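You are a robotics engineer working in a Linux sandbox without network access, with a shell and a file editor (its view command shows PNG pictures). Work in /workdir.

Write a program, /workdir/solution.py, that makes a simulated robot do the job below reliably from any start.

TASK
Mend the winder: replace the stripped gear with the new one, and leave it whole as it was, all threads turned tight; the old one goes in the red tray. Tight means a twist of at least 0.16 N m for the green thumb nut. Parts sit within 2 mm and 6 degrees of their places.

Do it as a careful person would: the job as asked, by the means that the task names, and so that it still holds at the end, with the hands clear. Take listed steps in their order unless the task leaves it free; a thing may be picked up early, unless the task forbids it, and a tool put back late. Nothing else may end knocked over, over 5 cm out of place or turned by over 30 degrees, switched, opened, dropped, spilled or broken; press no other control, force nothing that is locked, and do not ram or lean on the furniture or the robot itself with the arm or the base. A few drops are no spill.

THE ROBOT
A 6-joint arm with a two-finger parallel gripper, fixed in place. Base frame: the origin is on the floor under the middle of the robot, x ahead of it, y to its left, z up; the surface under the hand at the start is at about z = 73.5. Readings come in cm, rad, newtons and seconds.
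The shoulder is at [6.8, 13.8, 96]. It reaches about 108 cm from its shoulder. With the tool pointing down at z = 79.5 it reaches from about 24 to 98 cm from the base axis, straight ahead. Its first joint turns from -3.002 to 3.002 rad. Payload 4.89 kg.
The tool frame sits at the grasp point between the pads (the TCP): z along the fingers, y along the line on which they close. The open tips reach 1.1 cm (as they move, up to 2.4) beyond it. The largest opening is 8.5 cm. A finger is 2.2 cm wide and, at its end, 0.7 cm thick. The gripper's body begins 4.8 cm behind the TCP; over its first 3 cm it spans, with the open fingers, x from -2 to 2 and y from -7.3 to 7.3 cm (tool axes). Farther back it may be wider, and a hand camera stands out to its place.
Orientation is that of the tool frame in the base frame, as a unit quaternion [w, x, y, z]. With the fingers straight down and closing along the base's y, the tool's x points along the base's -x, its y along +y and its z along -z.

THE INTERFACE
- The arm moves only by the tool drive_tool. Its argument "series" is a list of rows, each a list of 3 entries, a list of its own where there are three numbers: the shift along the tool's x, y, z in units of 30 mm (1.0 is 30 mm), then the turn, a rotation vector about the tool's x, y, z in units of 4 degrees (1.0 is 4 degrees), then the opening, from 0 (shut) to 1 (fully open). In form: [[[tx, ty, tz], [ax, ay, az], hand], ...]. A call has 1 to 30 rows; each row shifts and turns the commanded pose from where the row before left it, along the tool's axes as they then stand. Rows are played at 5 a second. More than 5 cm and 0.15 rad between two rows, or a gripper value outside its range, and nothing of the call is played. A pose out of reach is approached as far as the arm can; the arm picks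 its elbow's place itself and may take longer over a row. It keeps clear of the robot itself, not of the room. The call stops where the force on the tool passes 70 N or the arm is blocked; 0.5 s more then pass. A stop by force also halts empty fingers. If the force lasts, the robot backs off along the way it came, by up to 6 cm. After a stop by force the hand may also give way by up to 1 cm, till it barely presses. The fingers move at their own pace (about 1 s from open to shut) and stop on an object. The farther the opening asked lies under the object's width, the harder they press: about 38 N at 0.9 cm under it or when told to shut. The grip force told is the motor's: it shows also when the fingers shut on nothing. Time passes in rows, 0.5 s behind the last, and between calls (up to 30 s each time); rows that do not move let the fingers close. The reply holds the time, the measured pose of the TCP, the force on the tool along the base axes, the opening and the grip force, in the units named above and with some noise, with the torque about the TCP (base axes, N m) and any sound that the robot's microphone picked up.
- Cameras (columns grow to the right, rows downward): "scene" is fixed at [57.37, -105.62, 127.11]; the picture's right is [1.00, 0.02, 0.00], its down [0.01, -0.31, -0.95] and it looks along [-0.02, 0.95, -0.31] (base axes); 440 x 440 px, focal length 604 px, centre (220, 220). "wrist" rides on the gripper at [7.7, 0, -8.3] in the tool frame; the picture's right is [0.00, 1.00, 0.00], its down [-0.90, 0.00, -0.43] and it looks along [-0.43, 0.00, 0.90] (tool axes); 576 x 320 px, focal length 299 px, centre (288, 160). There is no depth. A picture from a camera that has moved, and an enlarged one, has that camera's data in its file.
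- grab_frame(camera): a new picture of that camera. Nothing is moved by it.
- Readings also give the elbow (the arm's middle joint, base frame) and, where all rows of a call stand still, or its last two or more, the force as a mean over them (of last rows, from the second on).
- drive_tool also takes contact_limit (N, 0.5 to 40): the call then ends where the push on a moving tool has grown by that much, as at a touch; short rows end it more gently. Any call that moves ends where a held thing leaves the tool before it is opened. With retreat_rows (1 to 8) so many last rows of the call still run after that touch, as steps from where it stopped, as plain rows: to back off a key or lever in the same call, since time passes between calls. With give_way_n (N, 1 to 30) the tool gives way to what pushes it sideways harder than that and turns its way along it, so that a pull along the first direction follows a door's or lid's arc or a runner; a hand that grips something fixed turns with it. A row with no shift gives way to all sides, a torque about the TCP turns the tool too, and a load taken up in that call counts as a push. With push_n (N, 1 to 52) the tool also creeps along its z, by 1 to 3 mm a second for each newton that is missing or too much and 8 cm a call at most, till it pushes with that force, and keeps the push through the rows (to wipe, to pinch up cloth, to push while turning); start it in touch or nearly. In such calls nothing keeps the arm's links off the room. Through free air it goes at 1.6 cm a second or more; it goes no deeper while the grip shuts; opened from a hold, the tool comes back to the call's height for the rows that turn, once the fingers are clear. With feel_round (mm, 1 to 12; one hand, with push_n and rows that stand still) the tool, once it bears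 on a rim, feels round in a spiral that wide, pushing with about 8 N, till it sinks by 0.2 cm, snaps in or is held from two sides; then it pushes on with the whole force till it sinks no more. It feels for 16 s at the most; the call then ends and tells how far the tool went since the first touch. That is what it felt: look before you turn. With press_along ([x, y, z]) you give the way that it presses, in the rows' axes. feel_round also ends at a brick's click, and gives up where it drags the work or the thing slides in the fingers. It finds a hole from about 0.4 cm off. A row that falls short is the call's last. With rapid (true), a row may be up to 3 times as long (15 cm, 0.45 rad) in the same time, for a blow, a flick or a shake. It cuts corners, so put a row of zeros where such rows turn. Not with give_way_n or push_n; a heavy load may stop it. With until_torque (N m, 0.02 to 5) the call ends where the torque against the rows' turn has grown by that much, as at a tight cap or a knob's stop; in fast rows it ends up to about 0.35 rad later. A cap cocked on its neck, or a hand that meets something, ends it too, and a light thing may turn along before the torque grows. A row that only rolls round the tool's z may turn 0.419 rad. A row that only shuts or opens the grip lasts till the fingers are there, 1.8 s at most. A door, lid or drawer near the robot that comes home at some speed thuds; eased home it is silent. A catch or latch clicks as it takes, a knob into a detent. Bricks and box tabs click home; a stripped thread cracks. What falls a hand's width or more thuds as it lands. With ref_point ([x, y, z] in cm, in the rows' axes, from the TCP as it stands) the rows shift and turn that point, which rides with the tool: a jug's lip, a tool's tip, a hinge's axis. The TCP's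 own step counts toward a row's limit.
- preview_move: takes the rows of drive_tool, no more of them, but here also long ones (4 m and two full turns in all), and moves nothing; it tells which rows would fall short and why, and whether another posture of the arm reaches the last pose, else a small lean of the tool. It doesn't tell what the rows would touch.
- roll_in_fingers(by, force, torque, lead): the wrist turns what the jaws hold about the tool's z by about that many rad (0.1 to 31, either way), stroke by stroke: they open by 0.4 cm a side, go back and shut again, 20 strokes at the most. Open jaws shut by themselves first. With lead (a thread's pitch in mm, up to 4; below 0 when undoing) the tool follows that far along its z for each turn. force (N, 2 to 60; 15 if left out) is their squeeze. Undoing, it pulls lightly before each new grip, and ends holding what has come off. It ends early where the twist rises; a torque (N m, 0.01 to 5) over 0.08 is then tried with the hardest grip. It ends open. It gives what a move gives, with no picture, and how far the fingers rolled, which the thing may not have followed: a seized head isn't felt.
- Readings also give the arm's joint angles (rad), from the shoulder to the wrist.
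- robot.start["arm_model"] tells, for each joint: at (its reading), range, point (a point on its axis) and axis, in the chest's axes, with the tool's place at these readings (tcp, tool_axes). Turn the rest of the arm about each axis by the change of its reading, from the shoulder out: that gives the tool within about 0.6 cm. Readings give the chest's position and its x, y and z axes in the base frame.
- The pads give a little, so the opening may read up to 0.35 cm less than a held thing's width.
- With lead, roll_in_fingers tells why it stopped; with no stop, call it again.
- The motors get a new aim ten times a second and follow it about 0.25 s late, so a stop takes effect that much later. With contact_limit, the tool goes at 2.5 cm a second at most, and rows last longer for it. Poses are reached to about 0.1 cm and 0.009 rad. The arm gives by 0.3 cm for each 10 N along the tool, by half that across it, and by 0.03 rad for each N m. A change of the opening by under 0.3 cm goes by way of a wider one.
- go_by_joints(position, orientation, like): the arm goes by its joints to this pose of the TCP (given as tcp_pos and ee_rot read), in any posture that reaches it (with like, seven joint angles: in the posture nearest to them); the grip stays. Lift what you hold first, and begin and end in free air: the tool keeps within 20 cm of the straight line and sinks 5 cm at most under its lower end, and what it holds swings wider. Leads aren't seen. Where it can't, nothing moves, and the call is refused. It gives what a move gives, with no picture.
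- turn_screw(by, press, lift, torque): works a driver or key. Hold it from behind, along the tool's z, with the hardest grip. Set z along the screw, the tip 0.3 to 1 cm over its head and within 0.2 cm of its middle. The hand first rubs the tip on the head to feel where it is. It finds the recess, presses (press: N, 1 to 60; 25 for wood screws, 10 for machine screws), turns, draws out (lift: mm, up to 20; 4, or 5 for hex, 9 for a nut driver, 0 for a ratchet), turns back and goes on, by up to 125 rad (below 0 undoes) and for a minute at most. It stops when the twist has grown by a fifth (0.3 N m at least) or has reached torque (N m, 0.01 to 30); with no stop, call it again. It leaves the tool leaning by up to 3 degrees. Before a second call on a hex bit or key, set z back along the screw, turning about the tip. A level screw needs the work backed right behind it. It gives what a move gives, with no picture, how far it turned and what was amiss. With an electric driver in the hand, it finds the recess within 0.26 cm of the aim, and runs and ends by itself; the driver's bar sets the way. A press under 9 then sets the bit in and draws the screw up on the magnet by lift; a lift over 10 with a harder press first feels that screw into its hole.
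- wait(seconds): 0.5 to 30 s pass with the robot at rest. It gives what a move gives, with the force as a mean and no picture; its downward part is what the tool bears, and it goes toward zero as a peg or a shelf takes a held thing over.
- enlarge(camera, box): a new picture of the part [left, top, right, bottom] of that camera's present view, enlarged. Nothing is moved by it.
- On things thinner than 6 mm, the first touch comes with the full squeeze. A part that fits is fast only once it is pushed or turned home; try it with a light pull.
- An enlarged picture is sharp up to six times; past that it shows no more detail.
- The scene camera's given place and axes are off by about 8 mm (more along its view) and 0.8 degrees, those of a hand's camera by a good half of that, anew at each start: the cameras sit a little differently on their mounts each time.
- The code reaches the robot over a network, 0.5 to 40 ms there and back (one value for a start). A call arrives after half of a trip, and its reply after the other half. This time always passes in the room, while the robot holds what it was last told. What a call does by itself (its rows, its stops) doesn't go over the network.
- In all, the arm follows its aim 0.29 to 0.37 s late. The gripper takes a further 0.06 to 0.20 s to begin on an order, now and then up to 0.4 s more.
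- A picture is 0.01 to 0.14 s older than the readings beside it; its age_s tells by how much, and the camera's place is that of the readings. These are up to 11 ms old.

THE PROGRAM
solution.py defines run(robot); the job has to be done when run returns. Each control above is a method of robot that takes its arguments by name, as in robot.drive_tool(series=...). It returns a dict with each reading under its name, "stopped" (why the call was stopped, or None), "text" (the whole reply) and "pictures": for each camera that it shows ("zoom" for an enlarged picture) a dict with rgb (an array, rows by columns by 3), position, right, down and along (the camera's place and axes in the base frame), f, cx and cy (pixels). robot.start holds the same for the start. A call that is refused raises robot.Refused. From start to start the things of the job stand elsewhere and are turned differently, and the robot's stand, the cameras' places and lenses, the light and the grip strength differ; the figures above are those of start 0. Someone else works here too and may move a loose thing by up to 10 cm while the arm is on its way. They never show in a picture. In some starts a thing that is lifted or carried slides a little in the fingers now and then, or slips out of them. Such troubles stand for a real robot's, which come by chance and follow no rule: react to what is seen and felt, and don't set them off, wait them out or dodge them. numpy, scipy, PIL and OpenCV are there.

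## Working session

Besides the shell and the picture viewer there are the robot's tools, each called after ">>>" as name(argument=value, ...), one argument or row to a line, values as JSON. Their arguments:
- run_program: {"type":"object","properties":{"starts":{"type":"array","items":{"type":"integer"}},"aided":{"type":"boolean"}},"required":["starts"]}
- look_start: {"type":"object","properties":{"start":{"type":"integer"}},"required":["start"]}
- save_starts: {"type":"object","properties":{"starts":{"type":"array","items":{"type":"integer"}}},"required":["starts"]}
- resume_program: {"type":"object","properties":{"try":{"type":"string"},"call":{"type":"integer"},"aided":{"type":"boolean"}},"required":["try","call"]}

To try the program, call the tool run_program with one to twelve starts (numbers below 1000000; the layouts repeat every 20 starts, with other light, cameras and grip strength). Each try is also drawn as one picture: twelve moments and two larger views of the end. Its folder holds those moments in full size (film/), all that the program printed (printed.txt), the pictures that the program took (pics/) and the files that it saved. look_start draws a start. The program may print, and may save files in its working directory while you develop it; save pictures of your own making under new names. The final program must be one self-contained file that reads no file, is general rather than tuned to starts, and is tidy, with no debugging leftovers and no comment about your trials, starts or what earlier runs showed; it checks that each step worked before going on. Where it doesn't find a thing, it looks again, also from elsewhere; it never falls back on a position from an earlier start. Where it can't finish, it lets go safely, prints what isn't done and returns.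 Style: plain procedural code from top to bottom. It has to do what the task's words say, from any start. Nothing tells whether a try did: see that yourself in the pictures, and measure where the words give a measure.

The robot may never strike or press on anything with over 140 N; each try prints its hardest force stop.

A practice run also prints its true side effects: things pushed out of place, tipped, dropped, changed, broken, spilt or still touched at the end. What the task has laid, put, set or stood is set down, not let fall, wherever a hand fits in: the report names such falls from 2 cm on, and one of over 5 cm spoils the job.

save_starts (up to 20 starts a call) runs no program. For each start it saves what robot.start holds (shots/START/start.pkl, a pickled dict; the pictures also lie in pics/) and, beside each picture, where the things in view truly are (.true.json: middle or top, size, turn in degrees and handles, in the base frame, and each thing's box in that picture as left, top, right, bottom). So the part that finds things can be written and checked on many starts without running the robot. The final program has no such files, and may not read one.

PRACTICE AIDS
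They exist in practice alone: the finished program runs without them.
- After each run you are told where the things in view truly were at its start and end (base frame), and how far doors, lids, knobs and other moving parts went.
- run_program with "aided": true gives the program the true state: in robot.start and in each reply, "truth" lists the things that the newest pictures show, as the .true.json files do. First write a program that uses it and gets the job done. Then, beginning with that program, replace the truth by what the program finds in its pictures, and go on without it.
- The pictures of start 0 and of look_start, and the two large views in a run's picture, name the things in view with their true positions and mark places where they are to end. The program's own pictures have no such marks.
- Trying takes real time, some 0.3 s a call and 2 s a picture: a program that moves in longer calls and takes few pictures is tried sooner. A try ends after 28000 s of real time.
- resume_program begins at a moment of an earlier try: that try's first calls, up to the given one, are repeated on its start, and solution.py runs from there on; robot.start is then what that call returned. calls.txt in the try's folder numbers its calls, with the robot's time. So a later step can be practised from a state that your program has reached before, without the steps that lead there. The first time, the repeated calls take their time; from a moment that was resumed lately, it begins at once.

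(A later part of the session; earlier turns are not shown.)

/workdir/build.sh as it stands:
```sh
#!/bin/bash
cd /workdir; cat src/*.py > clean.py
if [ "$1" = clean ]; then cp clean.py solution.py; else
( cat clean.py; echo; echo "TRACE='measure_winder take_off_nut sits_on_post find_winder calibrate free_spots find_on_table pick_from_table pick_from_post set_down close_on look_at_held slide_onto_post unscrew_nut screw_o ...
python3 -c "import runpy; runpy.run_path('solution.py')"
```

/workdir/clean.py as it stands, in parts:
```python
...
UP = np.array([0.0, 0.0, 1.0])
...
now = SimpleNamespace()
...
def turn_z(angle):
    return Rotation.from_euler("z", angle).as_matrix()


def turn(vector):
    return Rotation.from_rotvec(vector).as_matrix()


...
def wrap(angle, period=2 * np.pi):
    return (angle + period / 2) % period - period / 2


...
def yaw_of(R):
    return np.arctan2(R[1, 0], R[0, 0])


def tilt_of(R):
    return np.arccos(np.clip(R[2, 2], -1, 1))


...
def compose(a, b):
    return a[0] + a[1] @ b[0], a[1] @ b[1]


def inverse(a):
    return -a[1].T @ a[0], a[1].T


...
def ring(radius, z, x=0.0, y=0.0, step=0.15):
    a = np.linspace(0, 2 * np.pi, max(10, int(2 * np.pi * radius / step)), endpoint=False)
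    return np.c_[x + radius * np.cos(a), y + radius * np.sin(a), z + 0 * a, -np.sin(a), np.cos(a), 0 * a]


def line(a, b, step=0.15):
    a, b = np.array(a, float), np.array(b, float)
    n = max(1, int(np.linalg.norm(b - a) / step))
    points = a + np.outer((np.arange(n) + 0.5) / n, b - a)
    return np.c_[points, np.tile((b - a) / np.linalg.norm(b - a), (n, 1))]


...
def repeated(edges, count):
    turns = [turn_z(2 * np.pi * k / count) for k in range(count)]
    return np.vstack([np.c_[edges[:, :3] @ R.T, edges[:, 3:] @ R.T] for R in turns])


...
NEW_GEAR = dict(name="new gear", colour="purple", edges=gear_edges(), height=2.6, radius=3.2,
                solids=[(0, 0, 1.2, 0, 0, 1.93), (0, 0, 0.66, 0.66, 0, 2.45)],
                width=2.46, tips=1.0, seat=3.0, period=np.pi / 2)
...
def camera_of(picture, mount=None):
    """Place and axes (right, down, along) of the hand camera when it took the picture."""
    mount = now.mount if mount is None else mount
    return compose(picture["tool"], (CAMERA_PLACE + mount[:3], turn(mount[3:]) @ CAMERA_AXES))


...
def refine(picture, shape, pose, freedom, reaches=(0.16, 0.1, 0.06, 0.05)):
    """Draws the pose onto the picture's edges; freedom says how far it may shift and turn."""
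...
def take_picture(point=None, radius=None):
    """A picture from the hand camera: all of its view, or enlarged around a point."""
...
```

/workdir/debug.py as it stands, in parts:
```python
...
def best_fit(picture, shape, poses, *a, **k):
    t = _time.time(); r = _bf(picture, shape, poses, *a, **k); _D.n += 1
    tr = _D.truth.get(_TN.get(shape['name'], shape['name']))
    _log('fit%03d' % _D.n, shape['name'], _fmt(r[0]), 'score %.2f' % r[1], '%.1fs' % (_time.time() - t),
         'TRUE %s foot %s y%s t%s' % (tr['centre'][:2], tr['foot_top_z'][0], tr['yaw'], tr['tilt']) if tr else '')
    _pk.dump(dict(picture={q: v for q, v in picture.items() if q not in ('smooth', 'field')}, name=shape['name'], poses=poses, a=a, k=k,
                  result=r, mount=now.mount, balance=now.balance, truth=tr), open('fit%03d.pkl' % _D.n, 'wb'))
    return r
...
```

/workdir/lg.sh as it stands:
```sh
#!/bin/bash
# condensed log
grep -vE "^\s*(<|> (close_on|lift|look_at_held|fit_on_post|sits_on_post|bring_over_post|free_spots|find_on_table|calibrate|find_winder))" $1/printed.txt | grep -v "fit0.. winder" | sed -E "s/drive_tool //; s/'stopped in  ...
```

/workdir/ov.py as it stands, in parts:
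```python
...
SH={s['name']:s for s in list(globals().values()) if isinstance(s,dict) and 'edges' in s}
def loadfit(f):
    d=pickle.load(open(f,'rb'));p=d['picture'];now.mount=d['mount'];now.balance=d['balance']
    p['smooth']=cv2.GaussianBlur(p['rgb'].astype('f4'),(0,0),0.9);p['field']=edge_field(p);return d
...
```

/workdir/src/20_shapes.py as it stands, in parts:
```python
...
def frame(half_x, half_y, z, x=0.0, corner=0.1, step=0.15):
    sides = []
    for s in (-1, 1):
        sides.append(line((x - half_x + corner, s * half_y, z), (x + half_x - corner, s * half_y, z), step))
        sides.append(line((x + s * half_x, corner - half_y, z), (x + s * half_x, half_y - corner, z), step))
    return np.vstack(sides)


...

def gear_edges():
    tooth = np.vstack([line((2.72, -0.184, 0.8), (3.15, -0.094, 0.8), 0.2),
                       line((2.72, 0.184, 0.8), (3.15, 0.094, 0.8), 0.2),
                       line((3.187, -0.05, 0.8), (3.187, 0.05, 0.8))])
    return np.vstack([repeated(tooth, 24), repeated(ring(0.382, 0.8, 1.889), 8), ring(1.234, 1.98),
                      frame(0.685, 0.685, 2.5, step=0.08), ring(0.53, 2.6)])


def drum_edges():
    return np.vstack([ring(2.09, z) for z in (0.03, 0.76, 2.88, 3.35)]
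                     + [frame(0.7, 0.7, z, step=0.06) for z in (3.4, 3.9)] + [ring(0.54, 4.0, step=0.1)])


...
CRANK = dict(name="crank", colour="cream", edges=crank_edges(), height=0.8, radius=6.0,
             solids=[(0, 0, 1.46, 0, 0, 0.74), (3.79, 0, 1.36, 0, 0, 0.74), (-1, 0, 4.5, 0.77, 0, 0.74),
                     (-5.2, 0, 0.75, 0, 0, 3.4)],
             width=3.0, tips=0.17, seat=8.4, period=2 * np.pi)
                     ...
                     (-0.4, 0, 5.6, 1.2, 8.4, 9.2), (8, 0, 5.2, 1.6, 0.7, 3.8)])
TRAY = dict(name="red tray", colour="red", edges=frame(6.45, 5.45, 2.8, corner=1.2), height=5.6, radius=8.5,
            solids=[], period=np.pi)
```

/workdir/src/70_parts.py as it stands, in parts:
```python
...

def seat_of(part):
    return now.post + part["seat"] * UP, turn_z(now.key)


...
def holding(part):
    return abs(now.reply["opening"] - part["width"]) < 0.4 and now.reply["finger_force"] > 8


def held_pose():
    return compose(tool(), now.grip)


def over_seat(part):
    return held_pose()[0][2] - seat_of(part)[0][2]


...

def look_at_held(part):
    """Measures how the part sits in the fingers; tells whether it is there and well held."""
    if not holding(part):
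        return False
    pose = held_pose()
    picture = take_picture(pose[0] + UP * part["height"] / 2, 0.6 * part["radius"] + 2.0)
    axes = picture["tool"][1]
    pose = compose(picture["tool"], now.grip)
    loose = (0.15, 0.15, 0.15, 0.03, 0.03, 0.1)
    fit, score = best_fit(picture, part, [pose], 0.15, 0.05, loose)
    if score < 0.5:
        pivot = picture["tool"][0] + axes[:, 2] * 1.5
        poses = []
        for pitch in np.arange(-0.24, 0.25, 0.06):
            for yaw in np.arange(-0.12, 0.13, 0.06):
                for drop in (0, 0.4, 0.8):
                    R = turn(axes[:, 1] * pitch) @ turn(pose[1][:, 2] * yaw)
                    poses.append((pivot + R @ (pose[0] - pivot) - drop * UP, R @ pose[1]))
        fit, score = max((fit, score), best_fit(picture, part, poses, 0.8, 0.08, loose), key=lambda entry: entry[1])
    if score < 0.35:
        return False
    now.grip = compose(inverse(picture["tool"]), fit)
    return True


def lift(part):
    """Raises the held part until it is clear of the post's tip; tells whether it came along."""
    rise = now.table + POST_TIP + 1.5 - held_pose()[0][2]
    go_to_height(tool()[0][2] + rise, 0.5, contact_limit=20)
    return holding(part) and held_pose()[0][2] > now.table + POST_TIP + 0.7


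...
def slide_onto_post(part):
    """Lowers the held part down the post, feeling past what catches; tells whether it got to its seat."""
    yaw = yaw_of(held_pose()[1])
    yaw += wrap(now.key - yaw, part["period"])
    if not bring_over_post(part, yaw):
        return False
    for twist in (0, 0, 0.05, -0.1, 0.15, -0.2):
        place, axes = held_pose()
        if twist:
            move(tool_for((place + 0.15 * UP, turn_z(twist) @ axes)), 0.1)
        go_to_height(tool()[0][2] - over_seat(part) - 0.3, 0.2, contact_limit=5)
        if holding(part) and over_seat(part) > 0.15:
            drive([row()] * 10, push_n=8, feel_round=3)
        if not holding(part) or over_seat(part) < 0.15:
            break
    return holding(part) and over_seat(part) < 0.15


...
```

```bash
cd /workdir && for s in 0 3; do echo == $s; ./lg.sh runs/011_start$s | grep -E '!!|fit0|feel_round|TOUCH' | grep -v "hand crank in hand.*-> \[.* [2-4]\.[0-9]* *\]" | cut -c1-150; done
```

```text
== 0
 !!#44 green thumb nut MOVED [56.4 2.7 83.8] -> [56.4 2.7 84.1] yaw 46->46 tilt 0 0
 #50 {'cl': 4} [48.37, -5.73, 76.34] F [-0.5, -0.2, -0.3] open 2.61 38.1 [TOUCH12]
 fit008 crank <[56.38 2.71 85.45] y-45.1 t0.7> score 0.85 0.1s TRUE [56.1, 3.0] foot 85.4 y-45.0 t0
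 #74 {'cl': 4} [57.17, -14.42, 76.11] F [-0.4, 0.0, 0.9] open 2.99 37.7 [TOUCH15]
 fit009 crank <[56.28 2.83 81.97] y-26.8 t0.3> score 0.18 5.2s TRUE [56.8, -14.0] foot 73.5 y-45.0 t0
 fit010 drum <[56.37 2.66 85.66] y-44.0 t0.6> score 0.65 0.1s TRUE [56.4, 2.7] foot 85.6 y-45.0 t0
 #103 {'cl': 4} [45.01, 10.53, 76.01] F [-0.5, -0.7, 0.6] open 4.23 37.2 [TOUCH16]
 fit011 drum <[56.78 2.42 78.7 ] y63.5 t1.0> score 0.13 0.8s TRUE [45.0, 10.5] foot 73.5 y-45.0 t0
 fit012 red tray <[47.95 25.11 73.56] y134.8 t0.0> score 0.80 2.1s 
 fit013 stripped gear <[56.3 2.58 85.5 ] y-45.0 t0.2> score 0.59 0.1s TRUE [56.3, 2.7] foot 85.4 y-45.0 t0
 !!#131 red tray in hand [0.13 0.12 3.38] -> [0.28 0.14 2.48] yaw -90->-90 tilt 0 0
 #131 {'cl': 4} [48.21, 25.4, 77.38] F [-0.7, -0.1, 1.4] open 2.49 37.6 [TOUCH17]
 fit014 stripped gear <[57.48 2.48 76.7 ] y52.8 t1.0> score 0.09 1.1s TRUE [48.2, 25.4] foot 73.9 y-45.0 t0
 fit015 new gear <[73.32 -8.79 73.56] y78.9 t0.0> score 0.81 1.6s TRUE [73.4, -8.7] foot 73.5 y-101.0 t0
 fit016 new gear <[73.42 -8.76 73.56] y78.8 t0.0> score 0.79 0.4s TRUE [73.4, -8.7] foot 73.5 y-101.0 t0
 fit017 new gear <[56.4 2.55 85.6 ] y45.2 t1.3> score 0.54 0.1s TRUE [56.5, 2.6] foot 85.5 y-135.0 t1
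 #166 {'cl': 5} [56.44, 2.71, 86.08] F [-1.4, 0.0, -0.5] open 2.49 37.7 [TOUCH13]
 #167 {'push_n': 8, 'feel_round': 3} [56.42, 2.72, 79.96] F [-0.42, -0.05, 2.14] open 2.49 38.0 ['went: [-0.01, 0.02, -6.09]', 'stopped in row 10 SANK
 fit018 new gear <[56.4 2.62 76.77] y44.8 t0.2> score 0.73 0.8s TRUE [56.5, 2.7] foot 76.5 y-135.0 t0
 fit019 drum <[44.96 10.47 73.56] y45.1 t0.0> score 0.75 0.9s TRUE [45.0, 10.5] foot 73.5 y-45.0 t0
 fit020 drum <[45. 10.48 73.56] y44.0 t0.0> score 0.66 0.5s TRUE [45.0, 10.5] foot 73.5 y-45.0 t0
 fit021 drum <[56.3 2.55 85.6 ] y47.1 t0.7> score 0.65 0.1s TRUE [56.3, 2.6] foot 85.6 y-44.0 t1
 fit022 drum <[56.43 2.62 84.93] y44.7 t0.5> score 0.63 0.1s TRUE [56.4, 2.6] foot 84.9 y-47.0 t1
 #210 {'cl': 5} [56.4, 2.55, 85.81] F [-0.3, 0.8, -0.8] open 4.21 37.5 [TOUCH10]
 #211 {'push_n': 8, 'feel_round': 3} [56.39, 2.65, 81.12] F [-1.0, 1.02, 3.4] open 4.21 37.9 ['went: [-0.06, 0.1, -3.38]', 'stopped in row 10 SANK']
 fit023 drum <[56.41 2.74 78.51] y43.7 t0.3> score 0.68 0.8s TRUE [56.4, 2.7] foot 78.5 y-46.0 t0
 fit024 crank <[ 57.09 -14.34 73.56] y-45.1 t0.0> score 0.93 2.8s TRUE [56.8, -14.0] foot 73.5 y-45.0 t0
 fit025 crank <[ 57.09 -14.31 73.56] y-45.0 t0.0> score 0.90 0.3s TRUE [56.8, -14.0] foot 73.5 y-45.0 t0
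 fit026 crank <[56.3 2.42 85.68] y-45.0 t1.0> score 0.82 0.1s TRUE [56.0, 2.7] foot 85.7 y-45.0 t0
 #247 {'cl': 5} [56.53, 2.6, 84.48] F [-1.45, 1.49, 5.53] open 2.99 37.8 [TOUCH18]
 fit027 crank <[56.53 2.61 81.88] y-45.1 t0.3> score 0.87 4.1s TRUE [56.2, 2.9] foot 81.9 y-45.0 t0
 fit028 thumb nut <[48.24 -5.75 73.56] y14.7 t0.0> score 0.87 0.3s TRUE [48.3, -5.7] foot 73.5 y-45.0 t0
 fit029 thumb nut <[48.24 -5.75 73.56] y14.8 t0.0> score 0.82 0.2s TRUE [48.3, -5.7] foot 73.5 y-45.0 t0
 fit030 thumb nut <[56.35 2.69 85.47] y15.0 t0.6> score 0.84 0.1s TRUE [56.4, 2.7] foot 85.4 y-45.0 t0
 #275 {'cl': 4} [56.58, 2.55, 86.76] F [-0.8, -0.4, 0.3] open 2.63 38.1 [TOUCH14]
 !!#277 green thumb nut MOVED [-0.05 -0.03 2. ] -> [56.4 2.7 84. ] yaw -90->-76 tilt 0 0
 !!#278 green thumb nut MOVED [56.4 2.7 84. ] -> [56.4 2.7 83.7] yaw -76->104 tilt 0 0
 !!#279 green thumb nut MOVED [56.4 2.7 83.7] -> [56.4 2.7 83.5] yaw 104->105 tilt 0 0
 fit031 thumb nut <[56.39 2.62 82.88] y15.3 t0.4> score 0.79 0.4s TRUE [56.4, 2.7] foot 82.8 y105.0 t0
== 3
 !!#43 green thumb nut MOVED [63.5 -4.4 83.8] -> [63.5 -4.4 84.1] yaw 46->47 tilt 0 0
 #49 {'cl': 4} [55.3, -12.42, 76.53] F [0.2, 0.2, 1.1] open 2.59 43.9 [TOUCH12]
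 fit008 crank <[63.43 -4.26 85.49] y-45.5 t0.8> score 0.79 0.1s TRUE [63.2, -4.0] foot 85.5 y-45.0 t0
 #70 {'cl': 4} [64.5, -21.04, 76.11] F [0.4, 0.1, 0.8] open 3.0 43.8 [TOUCH19]
 fit009 crank <[63.61 -4.74 81.93] y-49.7 t0.9> score 0.17 5.3s TRUE [64.2, -20.8] foot 73.5 y-45.0 t0
 fit010 drum <[63.5 -4.41 85.57] y-45.1 t0.3> score 0.66 0.1s TRUE [63.5, -4.4] foot 85.5 y-45.0 t0
 #99 {'cl': 4} [51.64, 2.85, 76.02] F [0.2, 0.5, 0.7] open 4.2 43.4 [TOUCH18]
 fit011 drum <[63.85 -4.61 78.62] y54.7 t0.6> score 0.11 1.3s TRUE [51.6, 2.9] foot 73.5 y-45.0 t0
 fit012 red tray <[54.2 17.33 73.57] y134.5 t0.0> score 0.73 2.1s 
 fit013 stripped gear <[63.62 -4.57 85.53] y-45.3 t0.4> score 0.58 0.1s TRUE [63.7, -4.5] foot 85.4 y-45.0 t0
 !!#129 red tray in hand [-1.05 -0.01 3.66] -> [-1.12 0.02 2.52] yaw -89->-89 tilt 0 0
 #129 {'cl': 4} [54.25, 17.4, 77.43] F [0.9, -0.4, -0.2] open 2.47 43.7 [TOUCH14]
 fit014 stripped gear <[64.54 -4.47 76.59] y51.8 t1.8> score 0.10 1.2s TRUE [54.1, 17.3] foot 73.9 y-45.0 t0
 fit015 new gear <[ 85.4 -19.05 73.57] y87.8 t0.0> score 0.80 1.7s TRUE [85.4, -18.8] foot 73.5 y178.0 t0
 fit016 new gear <[ 85.32 -18.86 73.57] y87.8 t0.0> score 0.77 0.4s TRUE [85.4, -18.8] foot 73.5 y178.0 t0
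 fit017 new gear <[63.49 -4.44 85.32] y44.6 t0.5> score 0.55 0.1s TRUE [63.6, -4.5] foot 85.2 y135.0 t0
 #164 {'cl': 5} [63.45, -4.31, 87.45] F [-0.2, -0.2, 0.1] open 2.4 43.8 [TOUCH8]
 #165 {'push_n': 8, 'feel_round': 3} [63.37, -4.38, 79.99] F [-0.45, -0.66, 2.41] open 2.4 44.2 ['went: [0.02, -0.1, -6.08]', 'stopped in row 10 SANK'
 fit018 new gear <[63.42 -4.5 76.74] y44.6 t0.3> score 0.71 1.2s TRUE [63.5, -4.4] foot 76.5 y135.0 t0
 fit019 drum <[51.63 2.83 73.57] y44.8 t0.0> score 0.69 1.0s TRUE [51.6, 2.9] foot 73.5 y-45.0 t0
 fit020 drum <[51.6 2.83 73.57] y44.5 t0.0> score 0.68 0.4s TRUE [51.6, 2.9] foot 73.5 y-45.0 t0
 fit021 drum <[63.39 -4.4 85.83] y44.6 t0.2> score 0.65 0.1s TRUE [63.4, -4.4] foot 85.8 y-45.0 t0
 !!#200 new gear in hand [-0.09 -0.02 3.56] -> [-0.07 0.01 3.31] yaw 91->91 tilt 0 0
 #200 {'cl': 5} [63.48, -4.47, 81.11] F [-1.64, 0.1, 4.47] open 4.22 43.9 [TOUCH5]
 fit022 drum <[63.51 -4.43 78.54] y43.9 t0.1> score 0.65 1.2s TRUE [63.5, -4.4] foot 78.5 y-45.0 t0
 fit023 crank <[ 64.52 -21.15 73.57] y-45.5 t0.0> score 0.93 2.7s TRUE [64.2, -20.8] foot 73.5 y-45.0 t0
 fit024 crank <[ 64.46 -21. 73.57] y-45.4 t0.0> score 0.91 0.3s TRUE [64.2, -20.8] foot 73.5 y-45.0 t0
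 fit025 crank <[63.55 -4.41 85.49] y-45.5 t0.5> score 0.83 0.1s TRUE [63.3, -4.1] foot 85.5 y-45.0 t0
 fit026 crank <[63.52 -4.41 84.84] y-45.4 t0.1> score 0.82 0.1s TRUE [63.2, -4.1] foot 84.8 y-45.0 t0
 fit027 crank <[63.51 -4.51 81.88] y-45.4 t0.3> score 0.89 4.3s TRUE [63.2, -4.2] foot 81.9 y-45.0 t0
 fit028 thumb nut <[ 55.22 -12.49 73.57] y16.8 t0.0> score 0.85 0.3s TRUE [55.2, -12.4] foot 73.5 y-43.0 t0
 fit029 thumb nut <[ 55.16 -12.46 73.57] y16.5 t0.0> score 0.83 0.3s TRUE [55.2, -12.4] foot 73.5 y-43.0 t0
 fit030 thumb nut <[63.46 -4.24 85.31] y16.9 t0.7> score 0.83 0.1s TRUE [63.5, -4.2] foot 85.3 y-43.0 t0
 #272 {'cl': 4} [63.47, -4.38, 86.31] F [0.1, -0.8, -0.1] open 2.61 43.9 [TOUCH18]
 !!#275 green thumb nut MOVED [63.5 -4.4 83.9] -> [63.5 -4.4 83.6] yaw -70->110 tilt 0 0
 !!#276 green thumb nut MOVED [63.5 -4.4 83.6] -> [63.5 -4.4 83.5] yaw 110->-36 tilt 0 0
 fit031 thumb nut <[63.43 -4.47 82.87] y24.0 t0.4> score 0.81 0.2s TRUE [63.5, -4.4] foot 82.8 y-36.0 t0
```

```bash
cd /workdir && python3 ov.py 2 1 runs/011_start1/fit025.pkl runs/011_start1/fit026.pkl runs/011_start3/fit012.pkl runs/011_start2/fit012.pkl runs/011_start2/fit020.pkl runs/011_start2/fit019.pkl
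```

```text
(no output)
```

View /workdir/v/a.png

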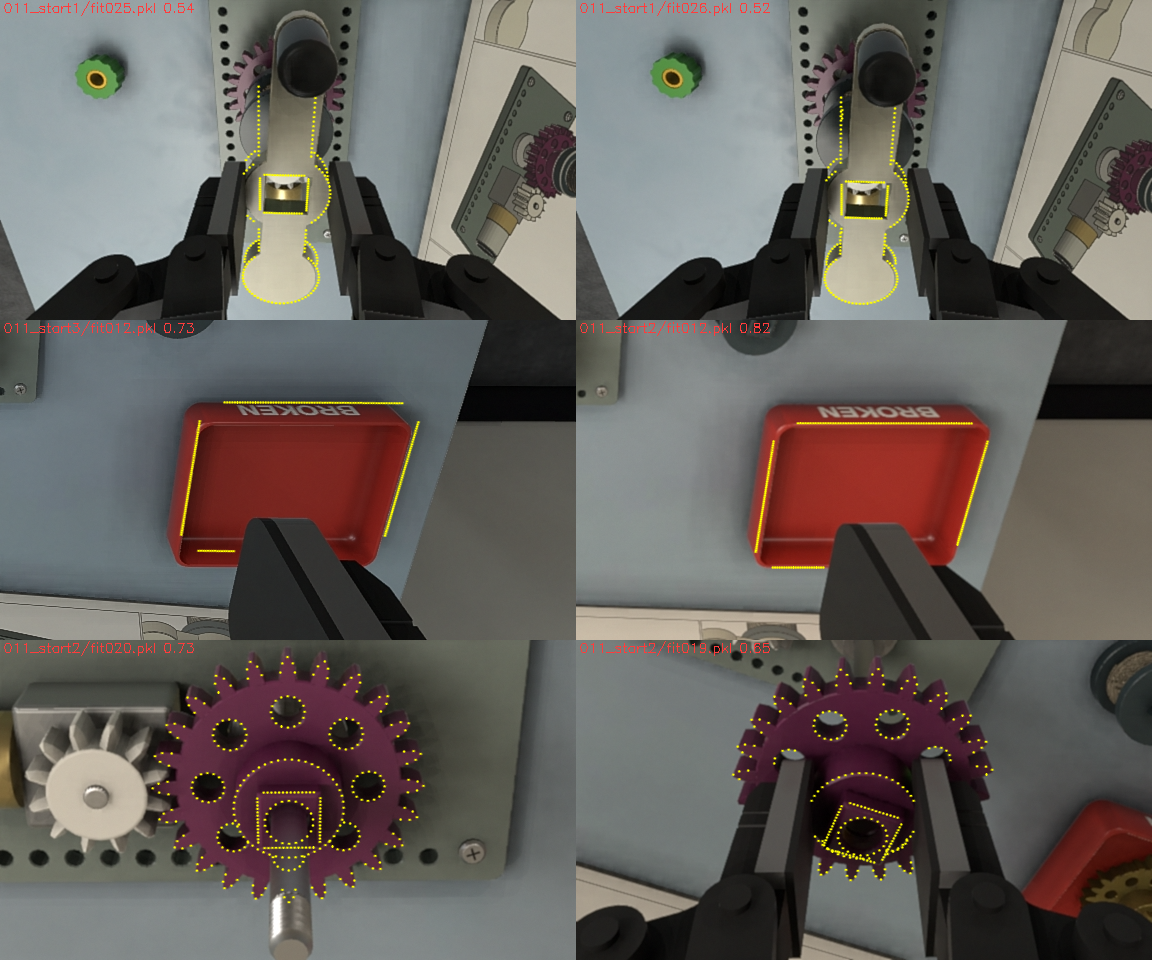

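```bash
cd /workdir && python3 - <<'EOF'
p='src/20_shapes.py'; s=open(p).read()
old=s[s.index('TRAY = dict'):]
s=s.replace(old,'''TRAY = dict(name="red tray", colour="red", height=2.8, radius=8.5, period=np.pi,
            edges=np.vstack([frame(6.47, 5.47, z, corner=1.2) for z in (0.05, 2.78)]),
            solids=[(0, 0, 6.42, 5.42, 0, 2.7)])


''')
open(p,'w').write(s)
EOF
./build.sh; cat > t_held.py <<'EOF'
import glob,time
exec(open('ov.py').read().split("if __name__")[0])
for f in sorted(glob.glob('runs/011*/fit*.pkl')):
    d=loadfit(f); part=SH[d['name']]; pic=d['picture']
    if d['name']=='red tray':
        t=time.time(); pose,sc=best_fit(pic,part,d['poses'],*d['a']); print(f,'tray',pose[0],np.degrees(yaw_of(pose[1])),'%.2f'%sc, 'was',d['result'][0][0],'%.1fs'%(time.time()-t)); continue
    if len(d['poses'])!=1 or d['name']=='winder': continue
    pose=d['poses'][0]; t=time.time()
    half=min(0.42,part['period']/2)
    poses=[(pose[0],pose[1]@turn_z(a)) for a in np.arange(-half,half,0.08/part['radius'])]
    fit,sc=best_fit(pic,part,poses,0.36,0.06,(0.15,0.15,0.15,0.02,0.02,0.1))
    tr=d['truth']; c=fit[0]+fit[1]@[-0.4 if part is CRANK else 0,0,(3.4 if part is CRANK else part['height'])/2]
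    print(f[5:],d['name'][:8].ljust(8),'err',c-tr['centre'],'yaw %.1f'%np.degrees(wrap(yaw_of(fit[1])-np.radians(tr['yaw']),part['period'])),'tilt %.1f/%s'%(np.degrees(tilt_of(fit[1])),tr['tilt']),'sc %.2f was %.2f'%(sc,d['result'][1]),'%.1fs'%(time.time()-t))
EOF
python3 t_held.py
```

```text
011_start0/fit008.pkl crank    err [-0.001 -0.03   0.055] yaw -0.1 tilt 0.7/0 sc 0.85 was 0.85 0.6s
011_start0/fit010.pkl drum     err [-0.017 -0.017  0.052] yaw 1.6 tilt 0.6/0 sc 0.66 was 0.65 0.5s
runs/011_start0/fit012.pkl tray [47.89  25.526 73.562] 134.78733462862328 0.79 was [47.952 25.108 73.562] 2.8s
011_start0/fit013.pkl stripped err [-0.004 -0.118  0.102] yaw 0.0 tilt 0.3/0 sc 0.58 was 0.59 0.6s
011_start0/fit017.pkl new gear err [-0.065 -0.053  0.103] yaw 0.2 tilt 1.1/1 sc 0.56 was 0.54 0.6s
011_start0/fit021.pkl drum     err [ 0.001 -0.023 -0.003] yaw 1.3 tilt 0.6/1 sc 0.65 was 0.65 0.4s
011_start0/fit022.pkl drum     err [0.024 0.006 0.034] yaw 1.6 tilt 0.5/1 sc 0.63 was 0.63 0.4s
011_start0/fit026.pkl crank    err [ 0.037 -0.039 -0.07 ] yaw -0.0 tilt 0.4/0 sc 0.83 was 0.82 0.6s
011_start0/fit030.pkl thumb nu err [-0.054 -0.017  0.021] yaw 0.0 tilt 0.6/0 sc 0.84 was 0.84 0.3s
011_start1/fit008.pkl crank    err [ 0.029 -0.07  -0.03 ] yaw 0.2 tilt 0.2/0 sc 0.82 was 0.83 0.6s
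011_start1/fit010.pkl drum     err [ 0.017 -0.018 -0.046] yaw -0.0 tilt 0.3/0 sc 0.66 was 0.66 0.4s
runs/011_start1/fit012.pkl tray [61.807 11.315 73.548] 135.05352322325868 0.80 was [62.031 11.062 73.548] 2.5s
011_start1/fit013.pkl stripped err [-0.081 -0.115  0.115] yaw 0.0 tilt 0.6/0 sc 0.62 was 0.62 0.5s
011_start1/fit017.pkl new gear err [-0.045 -0.166  0.098] yaw 0.2 tilt 0.5/0 sc 0.65 was 0.65 0.5s
011_start1/fit021.pkl drum     err [ 0.011 -0.001  0.012] yaw 0.6 tilt 0.1/0 sc 0.65 was 0.65 0.5s
011_start1/fit025.pkl crank    err [-0.041 -0.041 -0.033] yaw 0.1 tilt 0.7/1 sc 0.83 was 0.54 0.6s
011_start1/fit026.pkl crank    err [ 0.029 -0.069 -0.085] yaw 0.6 tilt 2.6/3 sc 0.83 was 0.52 0.6s
011_start2/fit008.pkl crank    err [-0.023 -0.051 -0.05 ] yaw -0.2 tilt 0.3/0 sc 0.83 was 0.83 0.7s
011_start2/fit010.pkl drum     err [-0.031  0.024 -0.02 ] yaw 0.4 tilt 0.2/0 sc 0.67 was 0.67 0.5s
runs/011_start2/fit012.pkl tray [72.781 21.572 73.496] 134.73235030167692 0.80 was [72.774 21.561 73.496] 2.9s
011_start2/fit013.pkl stripped err [-0.091 -0.132  0.064] yaw -0.0 tilt 0.2/0 sc 0.61 was 0.61 0.5s
011_start2/fit019.pkl new gear err [-0.011 -0.072  0.017] yaw -0.6 tilt 0.3/0 sc 0.65 was 0.65 0.5s
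011_start2/fit023.pkl drum     err [ 0.039 -0.051  0.017] yaw 0.3 tilt 0.2/0 sc 0.67 was 0.67 0.5s
011_start2/fit027.pkl crank    err [ 0.061 -0.097 -0.081] yaw -0.2 tilt 0.2/0 sc 0.86 was 0.86 0.6s
011_start2/fit028.pkl crank    err [-0.023 -0.048 -0.14 ] yaw -0.2 tilt 0.3/1 sc 0.83 was 0.83 0.6s
011_start2/fit032.pkl thumb nu err [-0.019 -0.063 -0.093] yaw 0.1 tilt 0.9/1 sc 0.88 was 0.88 0.3s
011_start2/fit033.pkl thumb nu err [-0.022 -0.014 -0.074] yaw -0.5 tilt 0.1/1 sc 0.85 was 0.85 0.3s
011_start3/fit008.pkl crank    err [-0.054  0.008 -0.011] yaw -0.5 tilt 0.5/0 sc 0.80 was 0.79 0.6s
011_start3/fit010.pkl drum     err [ 0.014 -0.007  0.058] yaw 0.0 tilt 0.3/0 sc 0.64 was 0.66 0.5s
runs/011_start3/fit012.pkl tray [55.208 18.51  73.567] 134.39813370191953 0.74 was [54.201 17.334 73.567] 2.7s
011_start3/fit013.pkl stripped err [-0.095 -0.073  0.135] yaw -0.3 tilt 0.4/0 sc 0.58 was 0.58 0.5s
011_start3/fit017.pkl new gear err [-0.11   0.047  0.023] yaw -0.5 tilt 0.5/0 sc 0.55 was 0.55 0.5s
011_start3/fit021.pkl drum     err [-0.01  -0.001  0.029] yaw -0.4 tilt 0.2/0 sc 0.65 was 0.65 0.5s
011_start3/fit025.pkl crank    err [-0.045 -0.035 -0.013] yaw -0.5 tilt 0.4/0 sc 0.83 was 0.83 0.6s
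011_start3/fit026.pkl crank    err [ 0.037 -0.02  -0.051] yaw -0.5 tilt 0.1/0 sc 0.82 was 0.82 0.5s
011_start3/fit030.pkl thumb nu err [-0.051 -0.059  0.072] yaw -0.6 tilt 0.5/0 sc 0.83 was 0.83 0.2s
```

```bash
cd /workdir && cat > t_gear.py <<'EOF'
import glob,time
exec(open('ov.py').read().split("if __name__")[0])
D=[]
for f in sorted(glob.glob('runs/011*/fit*.pkl')):
    d=loadfit(f)
    if 'gear' in d['name'] and d['result'][1]>0.5: D.append(d)
def edges(p):
    r0,w0,r1,w1,rt,hc,hr,hub,zh,sq,zs,b,zd=p
    tooth = np.vstack([line((r0, -w0, zd), (r1, -w1, zd), 0.2), line((r0, w0, zd), (r1, w1, zd), 0.2), line((rt, -0.05, zd), (rt, 0.05, zd))])
    return np.vstack([repeated(tooth, 24), repeated(ring(hr, zd, hc), 8), ring(hub, zh), frame(sq, sq, zs, step=0.08), ring(b, 2.6)])
p0=np.array([2.72,0.184,3.15,0.094,3.187,1.889,0.382,1.234,1.98,0.685,2.5,0.53,0.8])
# per-group radial residual with truth z and tilt
for d in D:
    now.mount=d['mount'];pic=d['picture'];pose=d['result'][0];tr=d['truth']
    out=[]
    for nm,e in (('teeth',edges(p0)[:24*5]),('holes',edges(p0)[120:120+8*16]),('all',edges(p0))):
        sh=dict(NEW_GEAR,edges=e)
        fit=refine(pic,sh,pose,(0.5,0.5,0.5,0.003,0.003,0.1),(0.08,0.06,0.05))
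        out.append('%s %s'%(nm,fit[0]+fit[1][:,2]*1.3-tr['centre']))
    print(d['name'][:3],'%.1f'%tr['foot_top_z'][0],'dist %.0f'%np.linalg.norm(camera_of(pic)[0]-pose[0]),*out)
EOF
python3 t_gear.py
```

```text
str 85.4 dist 14 teeth [ 0.006 -0.101  0.066] holes [ 0.001 -0.136  0.115] all [-0.007 -0.121  0.103]
new 73.5 dist 57 teeth [-0.372 -0.124  0.491] holes [-0.348 -0.126  0.434] all [-0.422 -0.127  0.554]
new 73.5 dist 17 teeth [-0.004 -0.071  0.131] holes [ 0.01  -0.078  0.09 ] all [-0.02  -0.096  0.175]
new 85.5 dist 15 teeth [-0.079 -0.049  0.133] holes [-0.045 -0.036  0.062] all [-0.065 -0.044  0.1  ]
new 76.5 dist 25 teeth [-0.085 -0.058  0.222] holes [-0.113 -0.092  0.301] all [-0.111 -0.083  0.291]
str 85.4 dist 14 teeth [-0.081 -0.112  0.11 ] holes [-0.081 -0.133  0.138] all [-0.082 -0.115  0.114]
new 73.5 dist 55 teeth [-0.343  0.048  0.525] holes [-0.254  0.051  0.367] all [-0.367  0.04   0.557]
new 73.5 dist 17 teeth [ 0.015 -0.032  0.14 ] holes [-0.003 -0.058  0.174] all [-0.009 -0.057  0.2  ]
new 85.4 dist 14 teeth [-0.033 -0.16   0.076] holes [-0.021 -0.172  0.082] all [-0.038 -0.161  0.082]
new 76.5 dist 25 teeth [-0.09  -0.118  0.228] holes [-0.082 -0.124  0.199] all [-0.106 -0.136  0.265]
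str 85.4 dist 13 teeth [-0.09  -0.128  0.053] holes [-0.057 -0.111 -0.009] all [-0.092 -0.133  0.064]
new 73.5 dist 59 teeth [-0.488  0.049  0.417] holes [-0.414  0.012  0.311] all [-0.517  0.058  0.454]
new 73.5 dist 15 teeth [-0.134  0.006  0.036] holes [-0.071 -0.02  -0.029] all [-0.139  0.005  0.04 ]
new 73.5 dist 35 teeth [-0.109 -0.094  0.288] holes [-0.105 -0.105  0.271] all [-0.124 -0.113  0.345]
new 73.5 dist 16 teeth [-0.07  -0.028  0.047] holes [-0.064 -0.04   0.031] all [-0.079 -0.039  0.058]
new 85.4 dist 14 teeth [-0.022 -0.084  0.042] holes [ 0.    -0.079  0.018] all [-0.015 -0.081  0.031]
new 76.5 dist 23 teeth [-0.136 -0.114  0.194] holes [-0.116 -0.101  0.115] all [-0.145 -0.12   0.205]
str 85.4 dist 14 teeth [-0.094 -0.069  0.122] holes [-0.086 -0.071  0.128] all [-0.093 -0.069  0.129]
new 73.5 dist 58 teeth [-0.446 -0.245  0.625] holes [-0.345 -0.252  0.481] all [-0.566 -0.245  0.767]
new 73.5 dist 16 teeth [-0.107 -0.079  0.144] holes [-0.111 -0.094  0.138] all [-0.131 -0.101  0.197]
new 85.2 dist 14 teeth [-0.13   0.047  0.067] holes [-0.139  0.042  0.063] all [-0.111  0.046  0.025]
new 76.5 dist 24 teeth [-0.07  -0.084  0.202] holes [-0.091 -0.115  0.258] all [-0.1   -0.114  0.279]
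```

```bash
cd /workdir && python3 - <<'EOF'
p='src/20_shapes.py'; s=open(p).read()
old=s[s.index('def gear_edges'):s.index('def drum_edges')]
s=s.replace(old,'''def gear_edges():
    tooth = np.vstack([line((2.75, -0.186, 0.8), (3.18, -0.095, 0.8), 0.2),
                       line((2.75, 0.186, 0.8), (3.18, 0.095, 0.8), 0.2),
                       line((3.22, -0.05, 0.8), (3.22, 0.05, 0.8))])
    return np.vstack([repeated(tooth, 24), repeated(ring(0.385, 0.8, 1.906), 8), ring(1.245, 1.98),
                      frame(0.69, 0.69, 2.5, step=0.08), ring(0.535, 2.6)])


''')
open(p,'w').write(s)
p='src/70_parts.py'; s=open(p).read()
old=s[s.index('def look_at_held'):s.index('def lift')]
s=s.replace(old,'''def look_at_held(part):
    """Measures how the part sits in the fingers; tells whether it is there and well held."""
    if not holding(part):
        return False
    picture = take_picture(held_pose()[0] + UP * part["height"] / 2, 0.6 * part["radius"] + 2.0)
    place, axes = compose(picture["tool"], now.grip)
    twist = min(0.5, part["period"] / 2)
    poses = [(place, axes @ turn_z(a)) for a in np.arange(-twist, twist, 0.08 / part["radius"])]
    fit, score = best_fit(picture, part, poses, 0.36, 0.06, IN_FINGERS)
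    if score < 0.5:
        pads = picture["tool"][0] + picture["tool"][1][:, 2] * 1.5
        swings = [turn(picture["tool"][1][:, 1] * a) for a in np.arange(-0.32, 0.33, 0.08)]
        poses = [(pads + R @ (place - pads) - drop * UP, R @ axes)
                 for R in swings for drop in (0, 0.5) for place, axes in poses[::2]]
        fit, score = max((fit, score), best_fit(picture, part, poses, 0.7, 0.1, IN_FINGERS), key=lambda entry: entry[1])
    if score < 0.35:
        return False
    now.grip = compose(inverse(picture["tool"]), fit)
    return True


''')
s=s.replace('''def seat_of(part):''','''IN_FINGERS = (0.15, 0.15, 0.15, 0.02, 0.02, 0.1)


def seat_of(part):''',1)
s=s.replace("over_seat(part) > 0.15","over_seat(part) > 0.3").replace("over_seat(part) < 0.15","over_seat(part) < 0.3")
open(p,'w').write(s)
EOF
./build.sh; python3 t_held.py | grep -E "gear|stripped"
```

```text
011_start0/fit013.pkl stripped err [ 0.032 -0.081  0.031] yaw 0.0 tilt 0.3/0 sc 0.57 was 0.59 0.5s
011_start0/fit017.pkl new gear err [-0.011 -0.041  0.026] yaw 0.2 tilt 1.3/1 sc 0.56 was 0.54 0.5s
011_start1/fit013.pkl stripped err [-0.038 -0.069  0.028] yaw 0.0 tilt 0.4/0 sc 0.62 was 0.62 0.4s
011_start1/fit017.pkl new gear err [-0.002 -0.115  0.006] yaw 0.2 tilt 0.5/0 sc 0.65 was 0.65 0.5s
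011_start2/fit013.pkl stripped err [-0.051 -0.093 -0.007] yaw -0.0 tilt 0.2/0 sc 0.61 was 0.61 0.5s
011_start2/fit019.pkl new gear err [ 0.016 -0.015 -0.063] yaw -0.6 tilt 0.2/0 sc 0.65 was 0.65 0.5s
011_start3/fit013.pkl stripped err [-0.051 -0.028  0.052] yaw -0.3 tilt 0.2/0 sc 0.57 was 0.58 0.5s
011_start3/fit017.pkl new gear err [-0.058  0.048 -0.044] yaw -0.5 tilt 0.4/0 sc 0.56 was 0.55 0.5s
```

>>> run_program(
  starts=[4,5,6,7,8,9,10,11,12,13,14,15],
  aided=true,
)

```text
start 4: the program ran to its end; ended at 869 s after 304 calls; force stops 0; side effects: none; picture: runs/012_start4/film.png
truly, at the start (base frame, cm): new gear middle [83.5, 1.4, 74.8], turned -48.0 degrees; string drum middle [56.4, 2.7, 80.5], turned -45.0 degrees; hand crank middle [56.1, 3.0, 83.6], turned -45.0 degrees; green thumb nut middle [56.4, 2.7, 83.5], turned -45.0 degrees; stripped gear middle [56.4, 2.7, 77.8], turned -45.0 degrees; red tray top [47.9, 25.3, 73.9], turned -45.0 degrees; winder leaflet middle [72.6, 28.4, 86.8], turned -46.0 degrees; red tray middle [47.9, 25.3, 74.9], turned -45.0 degrees
truly, at the end (base frame, cm): new gear middle [56.4, 2.7, 77.8], turned -45.0 degrees; string drum middle [56.4, 2.7, 80.5], turned -45.0 degrees; hand crank middle [56.2, 3.0, 83.6], turned -45.0 degrees; green thumb nut middle [56.4, 2.7, 83.5], turned -38.0 degrees; stripped gear middle [47.8, 25.3, 75.2], turned -45.0 degrees; red tray top [47.9, 25.3, 73.9], turned -45.0 degrees; red tray middle [47.9, 25.3, 74.9], turned -45.0 degrees; winder leaflet middle [72.6, 28.4, 86.8], turned -46.0 degrees
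0> <[48.16 -5.3  76.29] y-135.3 t0.0>) t=671.4 call=277
      #278 drive_tool {'contact_limit': 6} [48.34, -5.44, 76.43] F [-0.24, 0.27, -0.11] T [0.0, -0.02, 0.0] open 4.64 0.0 []
    < close_on True
    > lift (thumb nut) t=680.3 call=283
      #284 drive_tool {'contact_limit': 20} [48.16, -5.31, 88.18] F [-0.21, 0.26, 0.18] T [-0.04, 0.0, 0.01] open 2.6 43.8 []
    < lift True
  < pick_from_table True
  > screw_on_nut () t=686.4 call=284
    > bring_over_post (thumb nut 0.25) t=686.4 call=284
      > look_at_held (thumb nut) t=688.7 call=285
        fit032 thumb nut <[56.53  2.64 85.6 ] y14.3 t0.5> score 0.86 0.3s TRUE [56.6, 2.7] foot 85.6 y-46.0 t0
      < look_at_held True
      !!#287 hand crank in hand [-0.05  0.47  4.8 ] -> [-0.17  0.23  4.08] yaw -90->-90 tilt 0 0
    < bring_over_post True
    !!#292 hand crank in hand [-0.13  0.35  4.07] -> [-0.15  0.4   2.82] yaw -90->-90 tilt 0 0
    #292 drive_tool {'contact_limit': 4} [56.38, 2.61, 86.42] F [-0.17, 0.73, -0.66] T [0.0, -0.02, -0.02] open 2.6 43.6 ['stopped in row 18: the force on the tool changed by as much as was asked; the commanded pose now lies on the r']
    #293 drive_tool {'push_n': 4} [56.38, 2.61, 86.42] F [-1.06, 0.3, 4.15] T [0.04, 0.02, 0.02] open 2.6 44.0 []
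    #294 roll_in_fingers {'by': 31, 'force': 20, 'torque': 0.25, 'lead': 1.25} [56.39, 2.71, 86.31] F [0.62, -0.22, -0.34] T [0.01, -0.01, 0.01] open 3.87 0.1 ['fingers rolled: 19.373', 'strokes: 7']
    !!#295 green thumb nut MOVED [56.4  2.7 83.9] -> [56.4  2.7 83.6] yaw -76->105 tilt 0 0
    #295 roll_in_fingers {'by': 31, 'force': 20, 'torque': 0.25, 'lead': 1.25} [56.45, 2.67, 86.23] F [0.05, -0.05, -0.13] T [0.0, 0.0, 0.0] open 3.96 0.0 ['fingers rolled: 15.708', 'strokes: 6']
    !!#296 green thumb nut MOVED [56.4  2.7 83.6] -> [56.4  2.7 83.5] yaw 105->-38 tilt 0 0
    #296 roll_in_fingers {'by': 31, 'force': 20, 'torque': 0.25, 'lead': 1.25} [56.41, 2.64, 86.23] F [0.06, 0.26, -0.11] T [-0.02, -0.01, 0.03] open 3.92 0.0 ['fingers rolled: 2.234', 'strokes: 3', 'stopped: the twist at the wrist rose to the torque asked for']
  < screw_on_nut True
  > sits_on_post (thumb nut) t=862.6 call=299
    > fit_on_post (thumb nut) t=864.9 call=301
      fit033 thumb nut <[56.36  2.61 82.9 ] y-8.0 t0.2> score 0.80 0.4s TRUE [56.4, 2.7] foot 82.8 y-38.0 t0
    < fit_on_post (<[56.36  2.61 82.9 ] y-8.0 t0.2> 0.80)
  < sits_on_post True
< put_on None
mount [-0.14  0.32  0.44] [ 0.45 -0.05 -0.25] post [56.41  2.67 73.59] real s 699

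start 5: the program ran to its end; ended at 855 s after 308 calls; force stops 0; side effects: none; picture: runs/012_start5/film.png
truly, at the start (base frame, cm): new gear middle [74.2, -27.6, 74.8], turned -92.0 degrees; string drum middle [63.5, -4.4, 80.5], turned -45.0 degrees; hand crank middle [63.2, -4.1, 83.6], turned -45.0 degrees; green thumb nut middle [63.5, -4.4, 83.5], turned -45.0 degrees; stripped gear middle [63.5, -4.4, 77.8], turned -45.0 degrees; red tray top [55.0, 18.2, 73.9], turned -45.0 degrees; red tray middle [55.0, 18.2, 74.9], turned -45.0 degrees; winder leaflet middle [84.6, 2.8, 86.8], turned -35.0 degrees
truly, at the end (base frame, cm): new gear middle [63.5, -4.4, 77.8], turned -136.0 degrees; string drum middle [63.5, -4.4, 80.5], turned -45.0 degrees; hand crank middle [63.3, -4.2, 83.6], turned -45.0 degrees; green thumb nut middle [63.5, -4.4, 83.5], turned -38.0 degrees; stripped gear middle [55.2, 18.5, 75.2], turned -45.0 degrees; red tray top [55.0, 18.2, 73.9], turned -45.0 degrees; winder leaflet middle [84.6, 2.8, 86.8], turned -35.0 degrees; red tray middle [55.0, 18.2, 74.9], turned -45.0 degrees
-12.51  76.23] y-134.8 t0.0>) t=661.8 call=280
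      #281 drive_tool {'contact_limit': 6} [55.48, -12.54, 76.37] F [-0.14, -0.04, 0.11] T [-0.01, -0.05, 0.03] open 4.64 0.0 []
    < close_on True
    > lift (thumb nut) t=672.5 call=288
      #289 drive_tool {'contact_limit': 20} [55.35, -12.62, 88.3] F [-0.22, -0.12, -0.06] T [-0.01, 0.03, -0.02] open 2.61 41.6 []
    < lift True
  < pick_from_table True
  > screw_on_nut () t=678.3 call=289
    > bring_over_post (thumb nut 0.24) t=678.3 call=289
      > look_at_held (thumb nut) t=680.5 call=290
        fit032 thumb nut <[63.55 -4.28 85.59] y13.5 t0.6> score 0.84 0.3s TRUE [63.6, -4.3] foot 85.6 y-46.0 t0
      < look_at_held True
      !!#292 hand crank in hand [0.04 0.24 4.75] -> [-0.1   0.33  3.96] yaw -91->-91 tilt 0 0
    < bring_over_post True
    !!#296 hand crank in hand [-0.06  0.33  3.96] -> [-0.09  0.27  2.72] yaw -91->-91 tilt 0 0
    #296 drive_tool {'contact_limit': 4} [63.43, -4.43, 86.32] F [0.5, -1.0, -0.1] T [0.09, 0.05, -0.04] open 2.61 42.1 ['stopped in row 16: the force on the tool changed by as much as was asked; the commanded pose now lies on the r']
    #297 drive_tool {'push_n': 4} [63.43, -4.43, 86.32] F [-0.79, -0.05, 3.98] T [0.08, 0.05, 0.0] open 2.61 41.1 []
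    #298 roll_in_fingers {'by': 31, 'force': 20, 'torque': 0.25, 'lead': 1.25} [63.52, -4.37, 86.03] F [0.0, -0.05, -0.02] T [0.02, 0.0, -0.04] open 3.89 0.0 ['fingers rolled: 19.373', 'strokes: 7']
    !!#299 green thumb nut MOVED [63.5 -4.4 83.9] -> [63.5 -4.4 83.6] yaw -77->103 tilt 0 0
    #299 roll_in_fingers {'by': 31, 'force': 20, 'torque': 0.25, 'lead': 1.25} [63.54, -4.38, 85.81] F [0.13, -0.11, -0.01] T [-0.02, 0.0, -0.04] open 3.89 0.1 ['fingers rolled: 15.708', 'strokes: 6']
    !!#300 green thumb nut MOVED [63.5 -4.4 83.6] -> [63.5 -4.4 83.5] yaw 103->-38 tilt 0 0
    #300 roll_in_fingers {'by': 31, 'force': 20, 'torque': 0.25, 'lead': 1.25} [63.5, -4.36, 85.8] F [-0.11, 0.14, -0.1] T [0.0, 0.0, 0.02] open 3.83 0.0 ['fingers rolled: 2.304', 'strokes: 3', 'stopped: the twist at the wrist rose to the torque asked for']
  < screw_on_nut True
  > sits_on_post (thumb nut) t=848.3 call=303
    > fit_on_post (thumb nut) t=850.6 call=305
      fit033 thumb nut <[63.44 -4.41 82.83] y-7.8 t0.3> score 0.82 0.3s TRUE [63.5, -4.4] foot 82.8 y-38.0 t0
    < fit_on_post (<[63.44 -4.41 82.83] y-7.8 t0.3> 0.82)
  < sits_on_post True
< put_on None
mount [-0.06 -0.43 -0.01] [-0.18 -0.31  0.36] post [63.51 -4.38 73.53] real s 703

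start 6: the program ran to its end; ended at 892 s after 289 calls; force stops 0; side effects: none; picture: runs/012_start6/film.png
truly, at the start (base frame, cm): new gear middle [65.8, -6.1, 74.8], turned -28.0 degrees; string drum middle [67.0, 6.2, 80.5], turned -45.0 degrees; hand crank middle [66.8, 6.5, 83.6], turned -45.0 degrees; green thumb nut middle [67.0, 6.2, 83.5], turned -45.0 degrees; stripped gear middle [67.0, 6.2, 77.8], turned -45.0 degrees; red tray top [58.5, 28.8, 73.9], turned -45.0 degrees; red tray middle [58.5, 28.8, 74.9], turned -45.0 degrees
truly, at the end (base frame, cm): new gear middle [67.1, 6.2, 77.8], turned -45.0 degrees; string drum middle [67.0, 6.2, 80.5], turned -45.0 degrees; hand crank middle [66.7, 6.5, 83.6], turned -44.0 degrees; green thumb nut middle [67.0, 6.2, 83.5], turned 138.0 degrees; stripped gear middle [58.8, 28.9, 75.2], turned -45.0 degrees; red tray top [58.5, 28.8, 73.9], turned -45.0 degrees; winder leaflet middle [89.2, 15.8, 86.8], turned -53.0 degrees; red tray middle [58.5, 28.8, 74.9], turned -45.0 degrees
0> <[57.15 -0.18 76.3 ] y-134.7 t0.0>) t=686.9 call=262
      #263 drive_tool {'contact_limit': 6} [57.23, -0.08, 76.49] F [0.14, -0.02, 0.06] T [0.0, 0.01, -0.01] open 4.63 0.0 []
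    < close_on True
    > lift (thumb nut) t=695.7 call=268
      #269 drive_tool {'contact_limit': 20} [57.11, -0.31, 88.29] F [0.17, 0.09, -0.15] T [0.01, -0.01, 0.02] open 2.56 44.1 []
    < lift True
  < pick_from_table True
  > screw_on_nut () t=701.6 call=269
    > bring_over_post (thumb nut 0.32) t=701.6 call=269
      > look_at_held (thumb nut) t=704.0 call=270
        fit030 thumb nut <[67.    6.3  85.57] y18.4 t0.4> score 0.87 0.3s TRUE [67.1, 6.3] foot 85.5 y138.0 t0
      < look_at_held True
      !!#272 hand crank in hand [0.05 0.36 4.71] -> [-0.    0.35  3.99] yaw -89->-89 tilt 0 0
    < bring_over_post True
    !!#277 hand crank in hand [0.01 0.35 4.05] -> [-0.04  0.42  2.77] yaw -89->-89 tilt 0 0
    #277 drive_tool {'contact_limit': 4} [66.99, 6.16, 86.37] F [-0.6, -1.0, 0.1] T [-0.07, -0.01, 0.03] open 2.56 43.8 ['stopped in row 18: the force on the tool changed by as much as was asked; the commanded pose now lies on the r']
    #278 drive_tool {'push_n': 4} [66.99, 6.15, 86.36] F [-1.17, -0.06, 3.94] T [0.0, -0.03, -0.02] open 2.56 43.9 []
    #279 roll_in_fingers {'by': 31, 'force': 20, 'torque': 0.25, 'lead': 1.25} [67.03, 6.24, 86.12] F [-0.14, -0.05, -0.57] T [-0.02, -0.02, 0.0] open 3.89 0.1 ['fingers rolled: 19.199', 'strokes: 7']
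    !!#280 green thumb nut MOVED [67.   6.2 83.9] -> [67.   6.2 83.6] yaw 120->-59 tilt 0 0
    #280 roll_in_fingers {'by': 31, 'force': 20, 'torque': 0.25, 'lead': 1.25} [67.01, 6.24, 85.94] F [-0.05, 0.15, 0.12] T [0.0, 0.0, -0.03] open 3.89 0.2 ['fingers rolled: 15.708', 'strokes: 6']
    !!#281 green thumb nut MOVED [67.   6.2 83.6] -> [67.   6.2 83.5] yaw -59->138 tilt 0 0
    #281 roll_in_fingers {'by': 31, 'force': 20, 'torque': 0.25, 'lead': 1.25} [67.02, 6.24, 85.94] F [0.06, 0.08, -0.07] T [-0.01, -0.01, 0.0] open 3.85 0.0 ['fingers rolled: 2.199', 'strokes: 3', 'stopped: the twist at the wrist rose to the torque asked for']
  < screw_on_nut True
  > sits_on_post (thumb nut) t=884.3 call=284
    > fit_on_post (thumb nut) t=886.9 call=286
      fit031 thumb nut <[66.97  6.16 82.88] y17.8 t0.5> score 0.81 0.3s TRUE [67.0, 6.2] foot 82.8 y138.0 t0
    < fit_on_post (<[66.97  6.16 82.88] y17.8 t0.5> 0.81)
  < sits_on_post True
< put_on None
mount [-0.06 -0.19 -0.45] [-0.09  0.35  0.49] post [67.04  6.23 73.6 ] real s 717

start 7: the program crashed; ended at 575 s after 237 calls; force stops 0; side effects: none; picture: runs/012_start7/film.png
truly, at the start (base frame, cm): new gear middle [78.5, -15.0, 74.8], turned -9.0 degrees; string drum middle [67.0, -0.8, 80.5], turned -45.0 degrees; hand crank middle [66.8, -0.6, 83.6], turned -45.0 degrees; green thumb nut middle [67.0, -0.8, 83.5], turned -45.0 degrees; stripped gear middle [67.0, -0.8, 77.8], turned -45.0 degrees; red tray top [58.5, 21.8, 73.9], turned -45.0 degrees; red tray middle [58.5, 21.8, 74.9], turned -45.0 degrees; winder leaflet middle [90.9, 18.5, 86.8], turned -42.0 degrees
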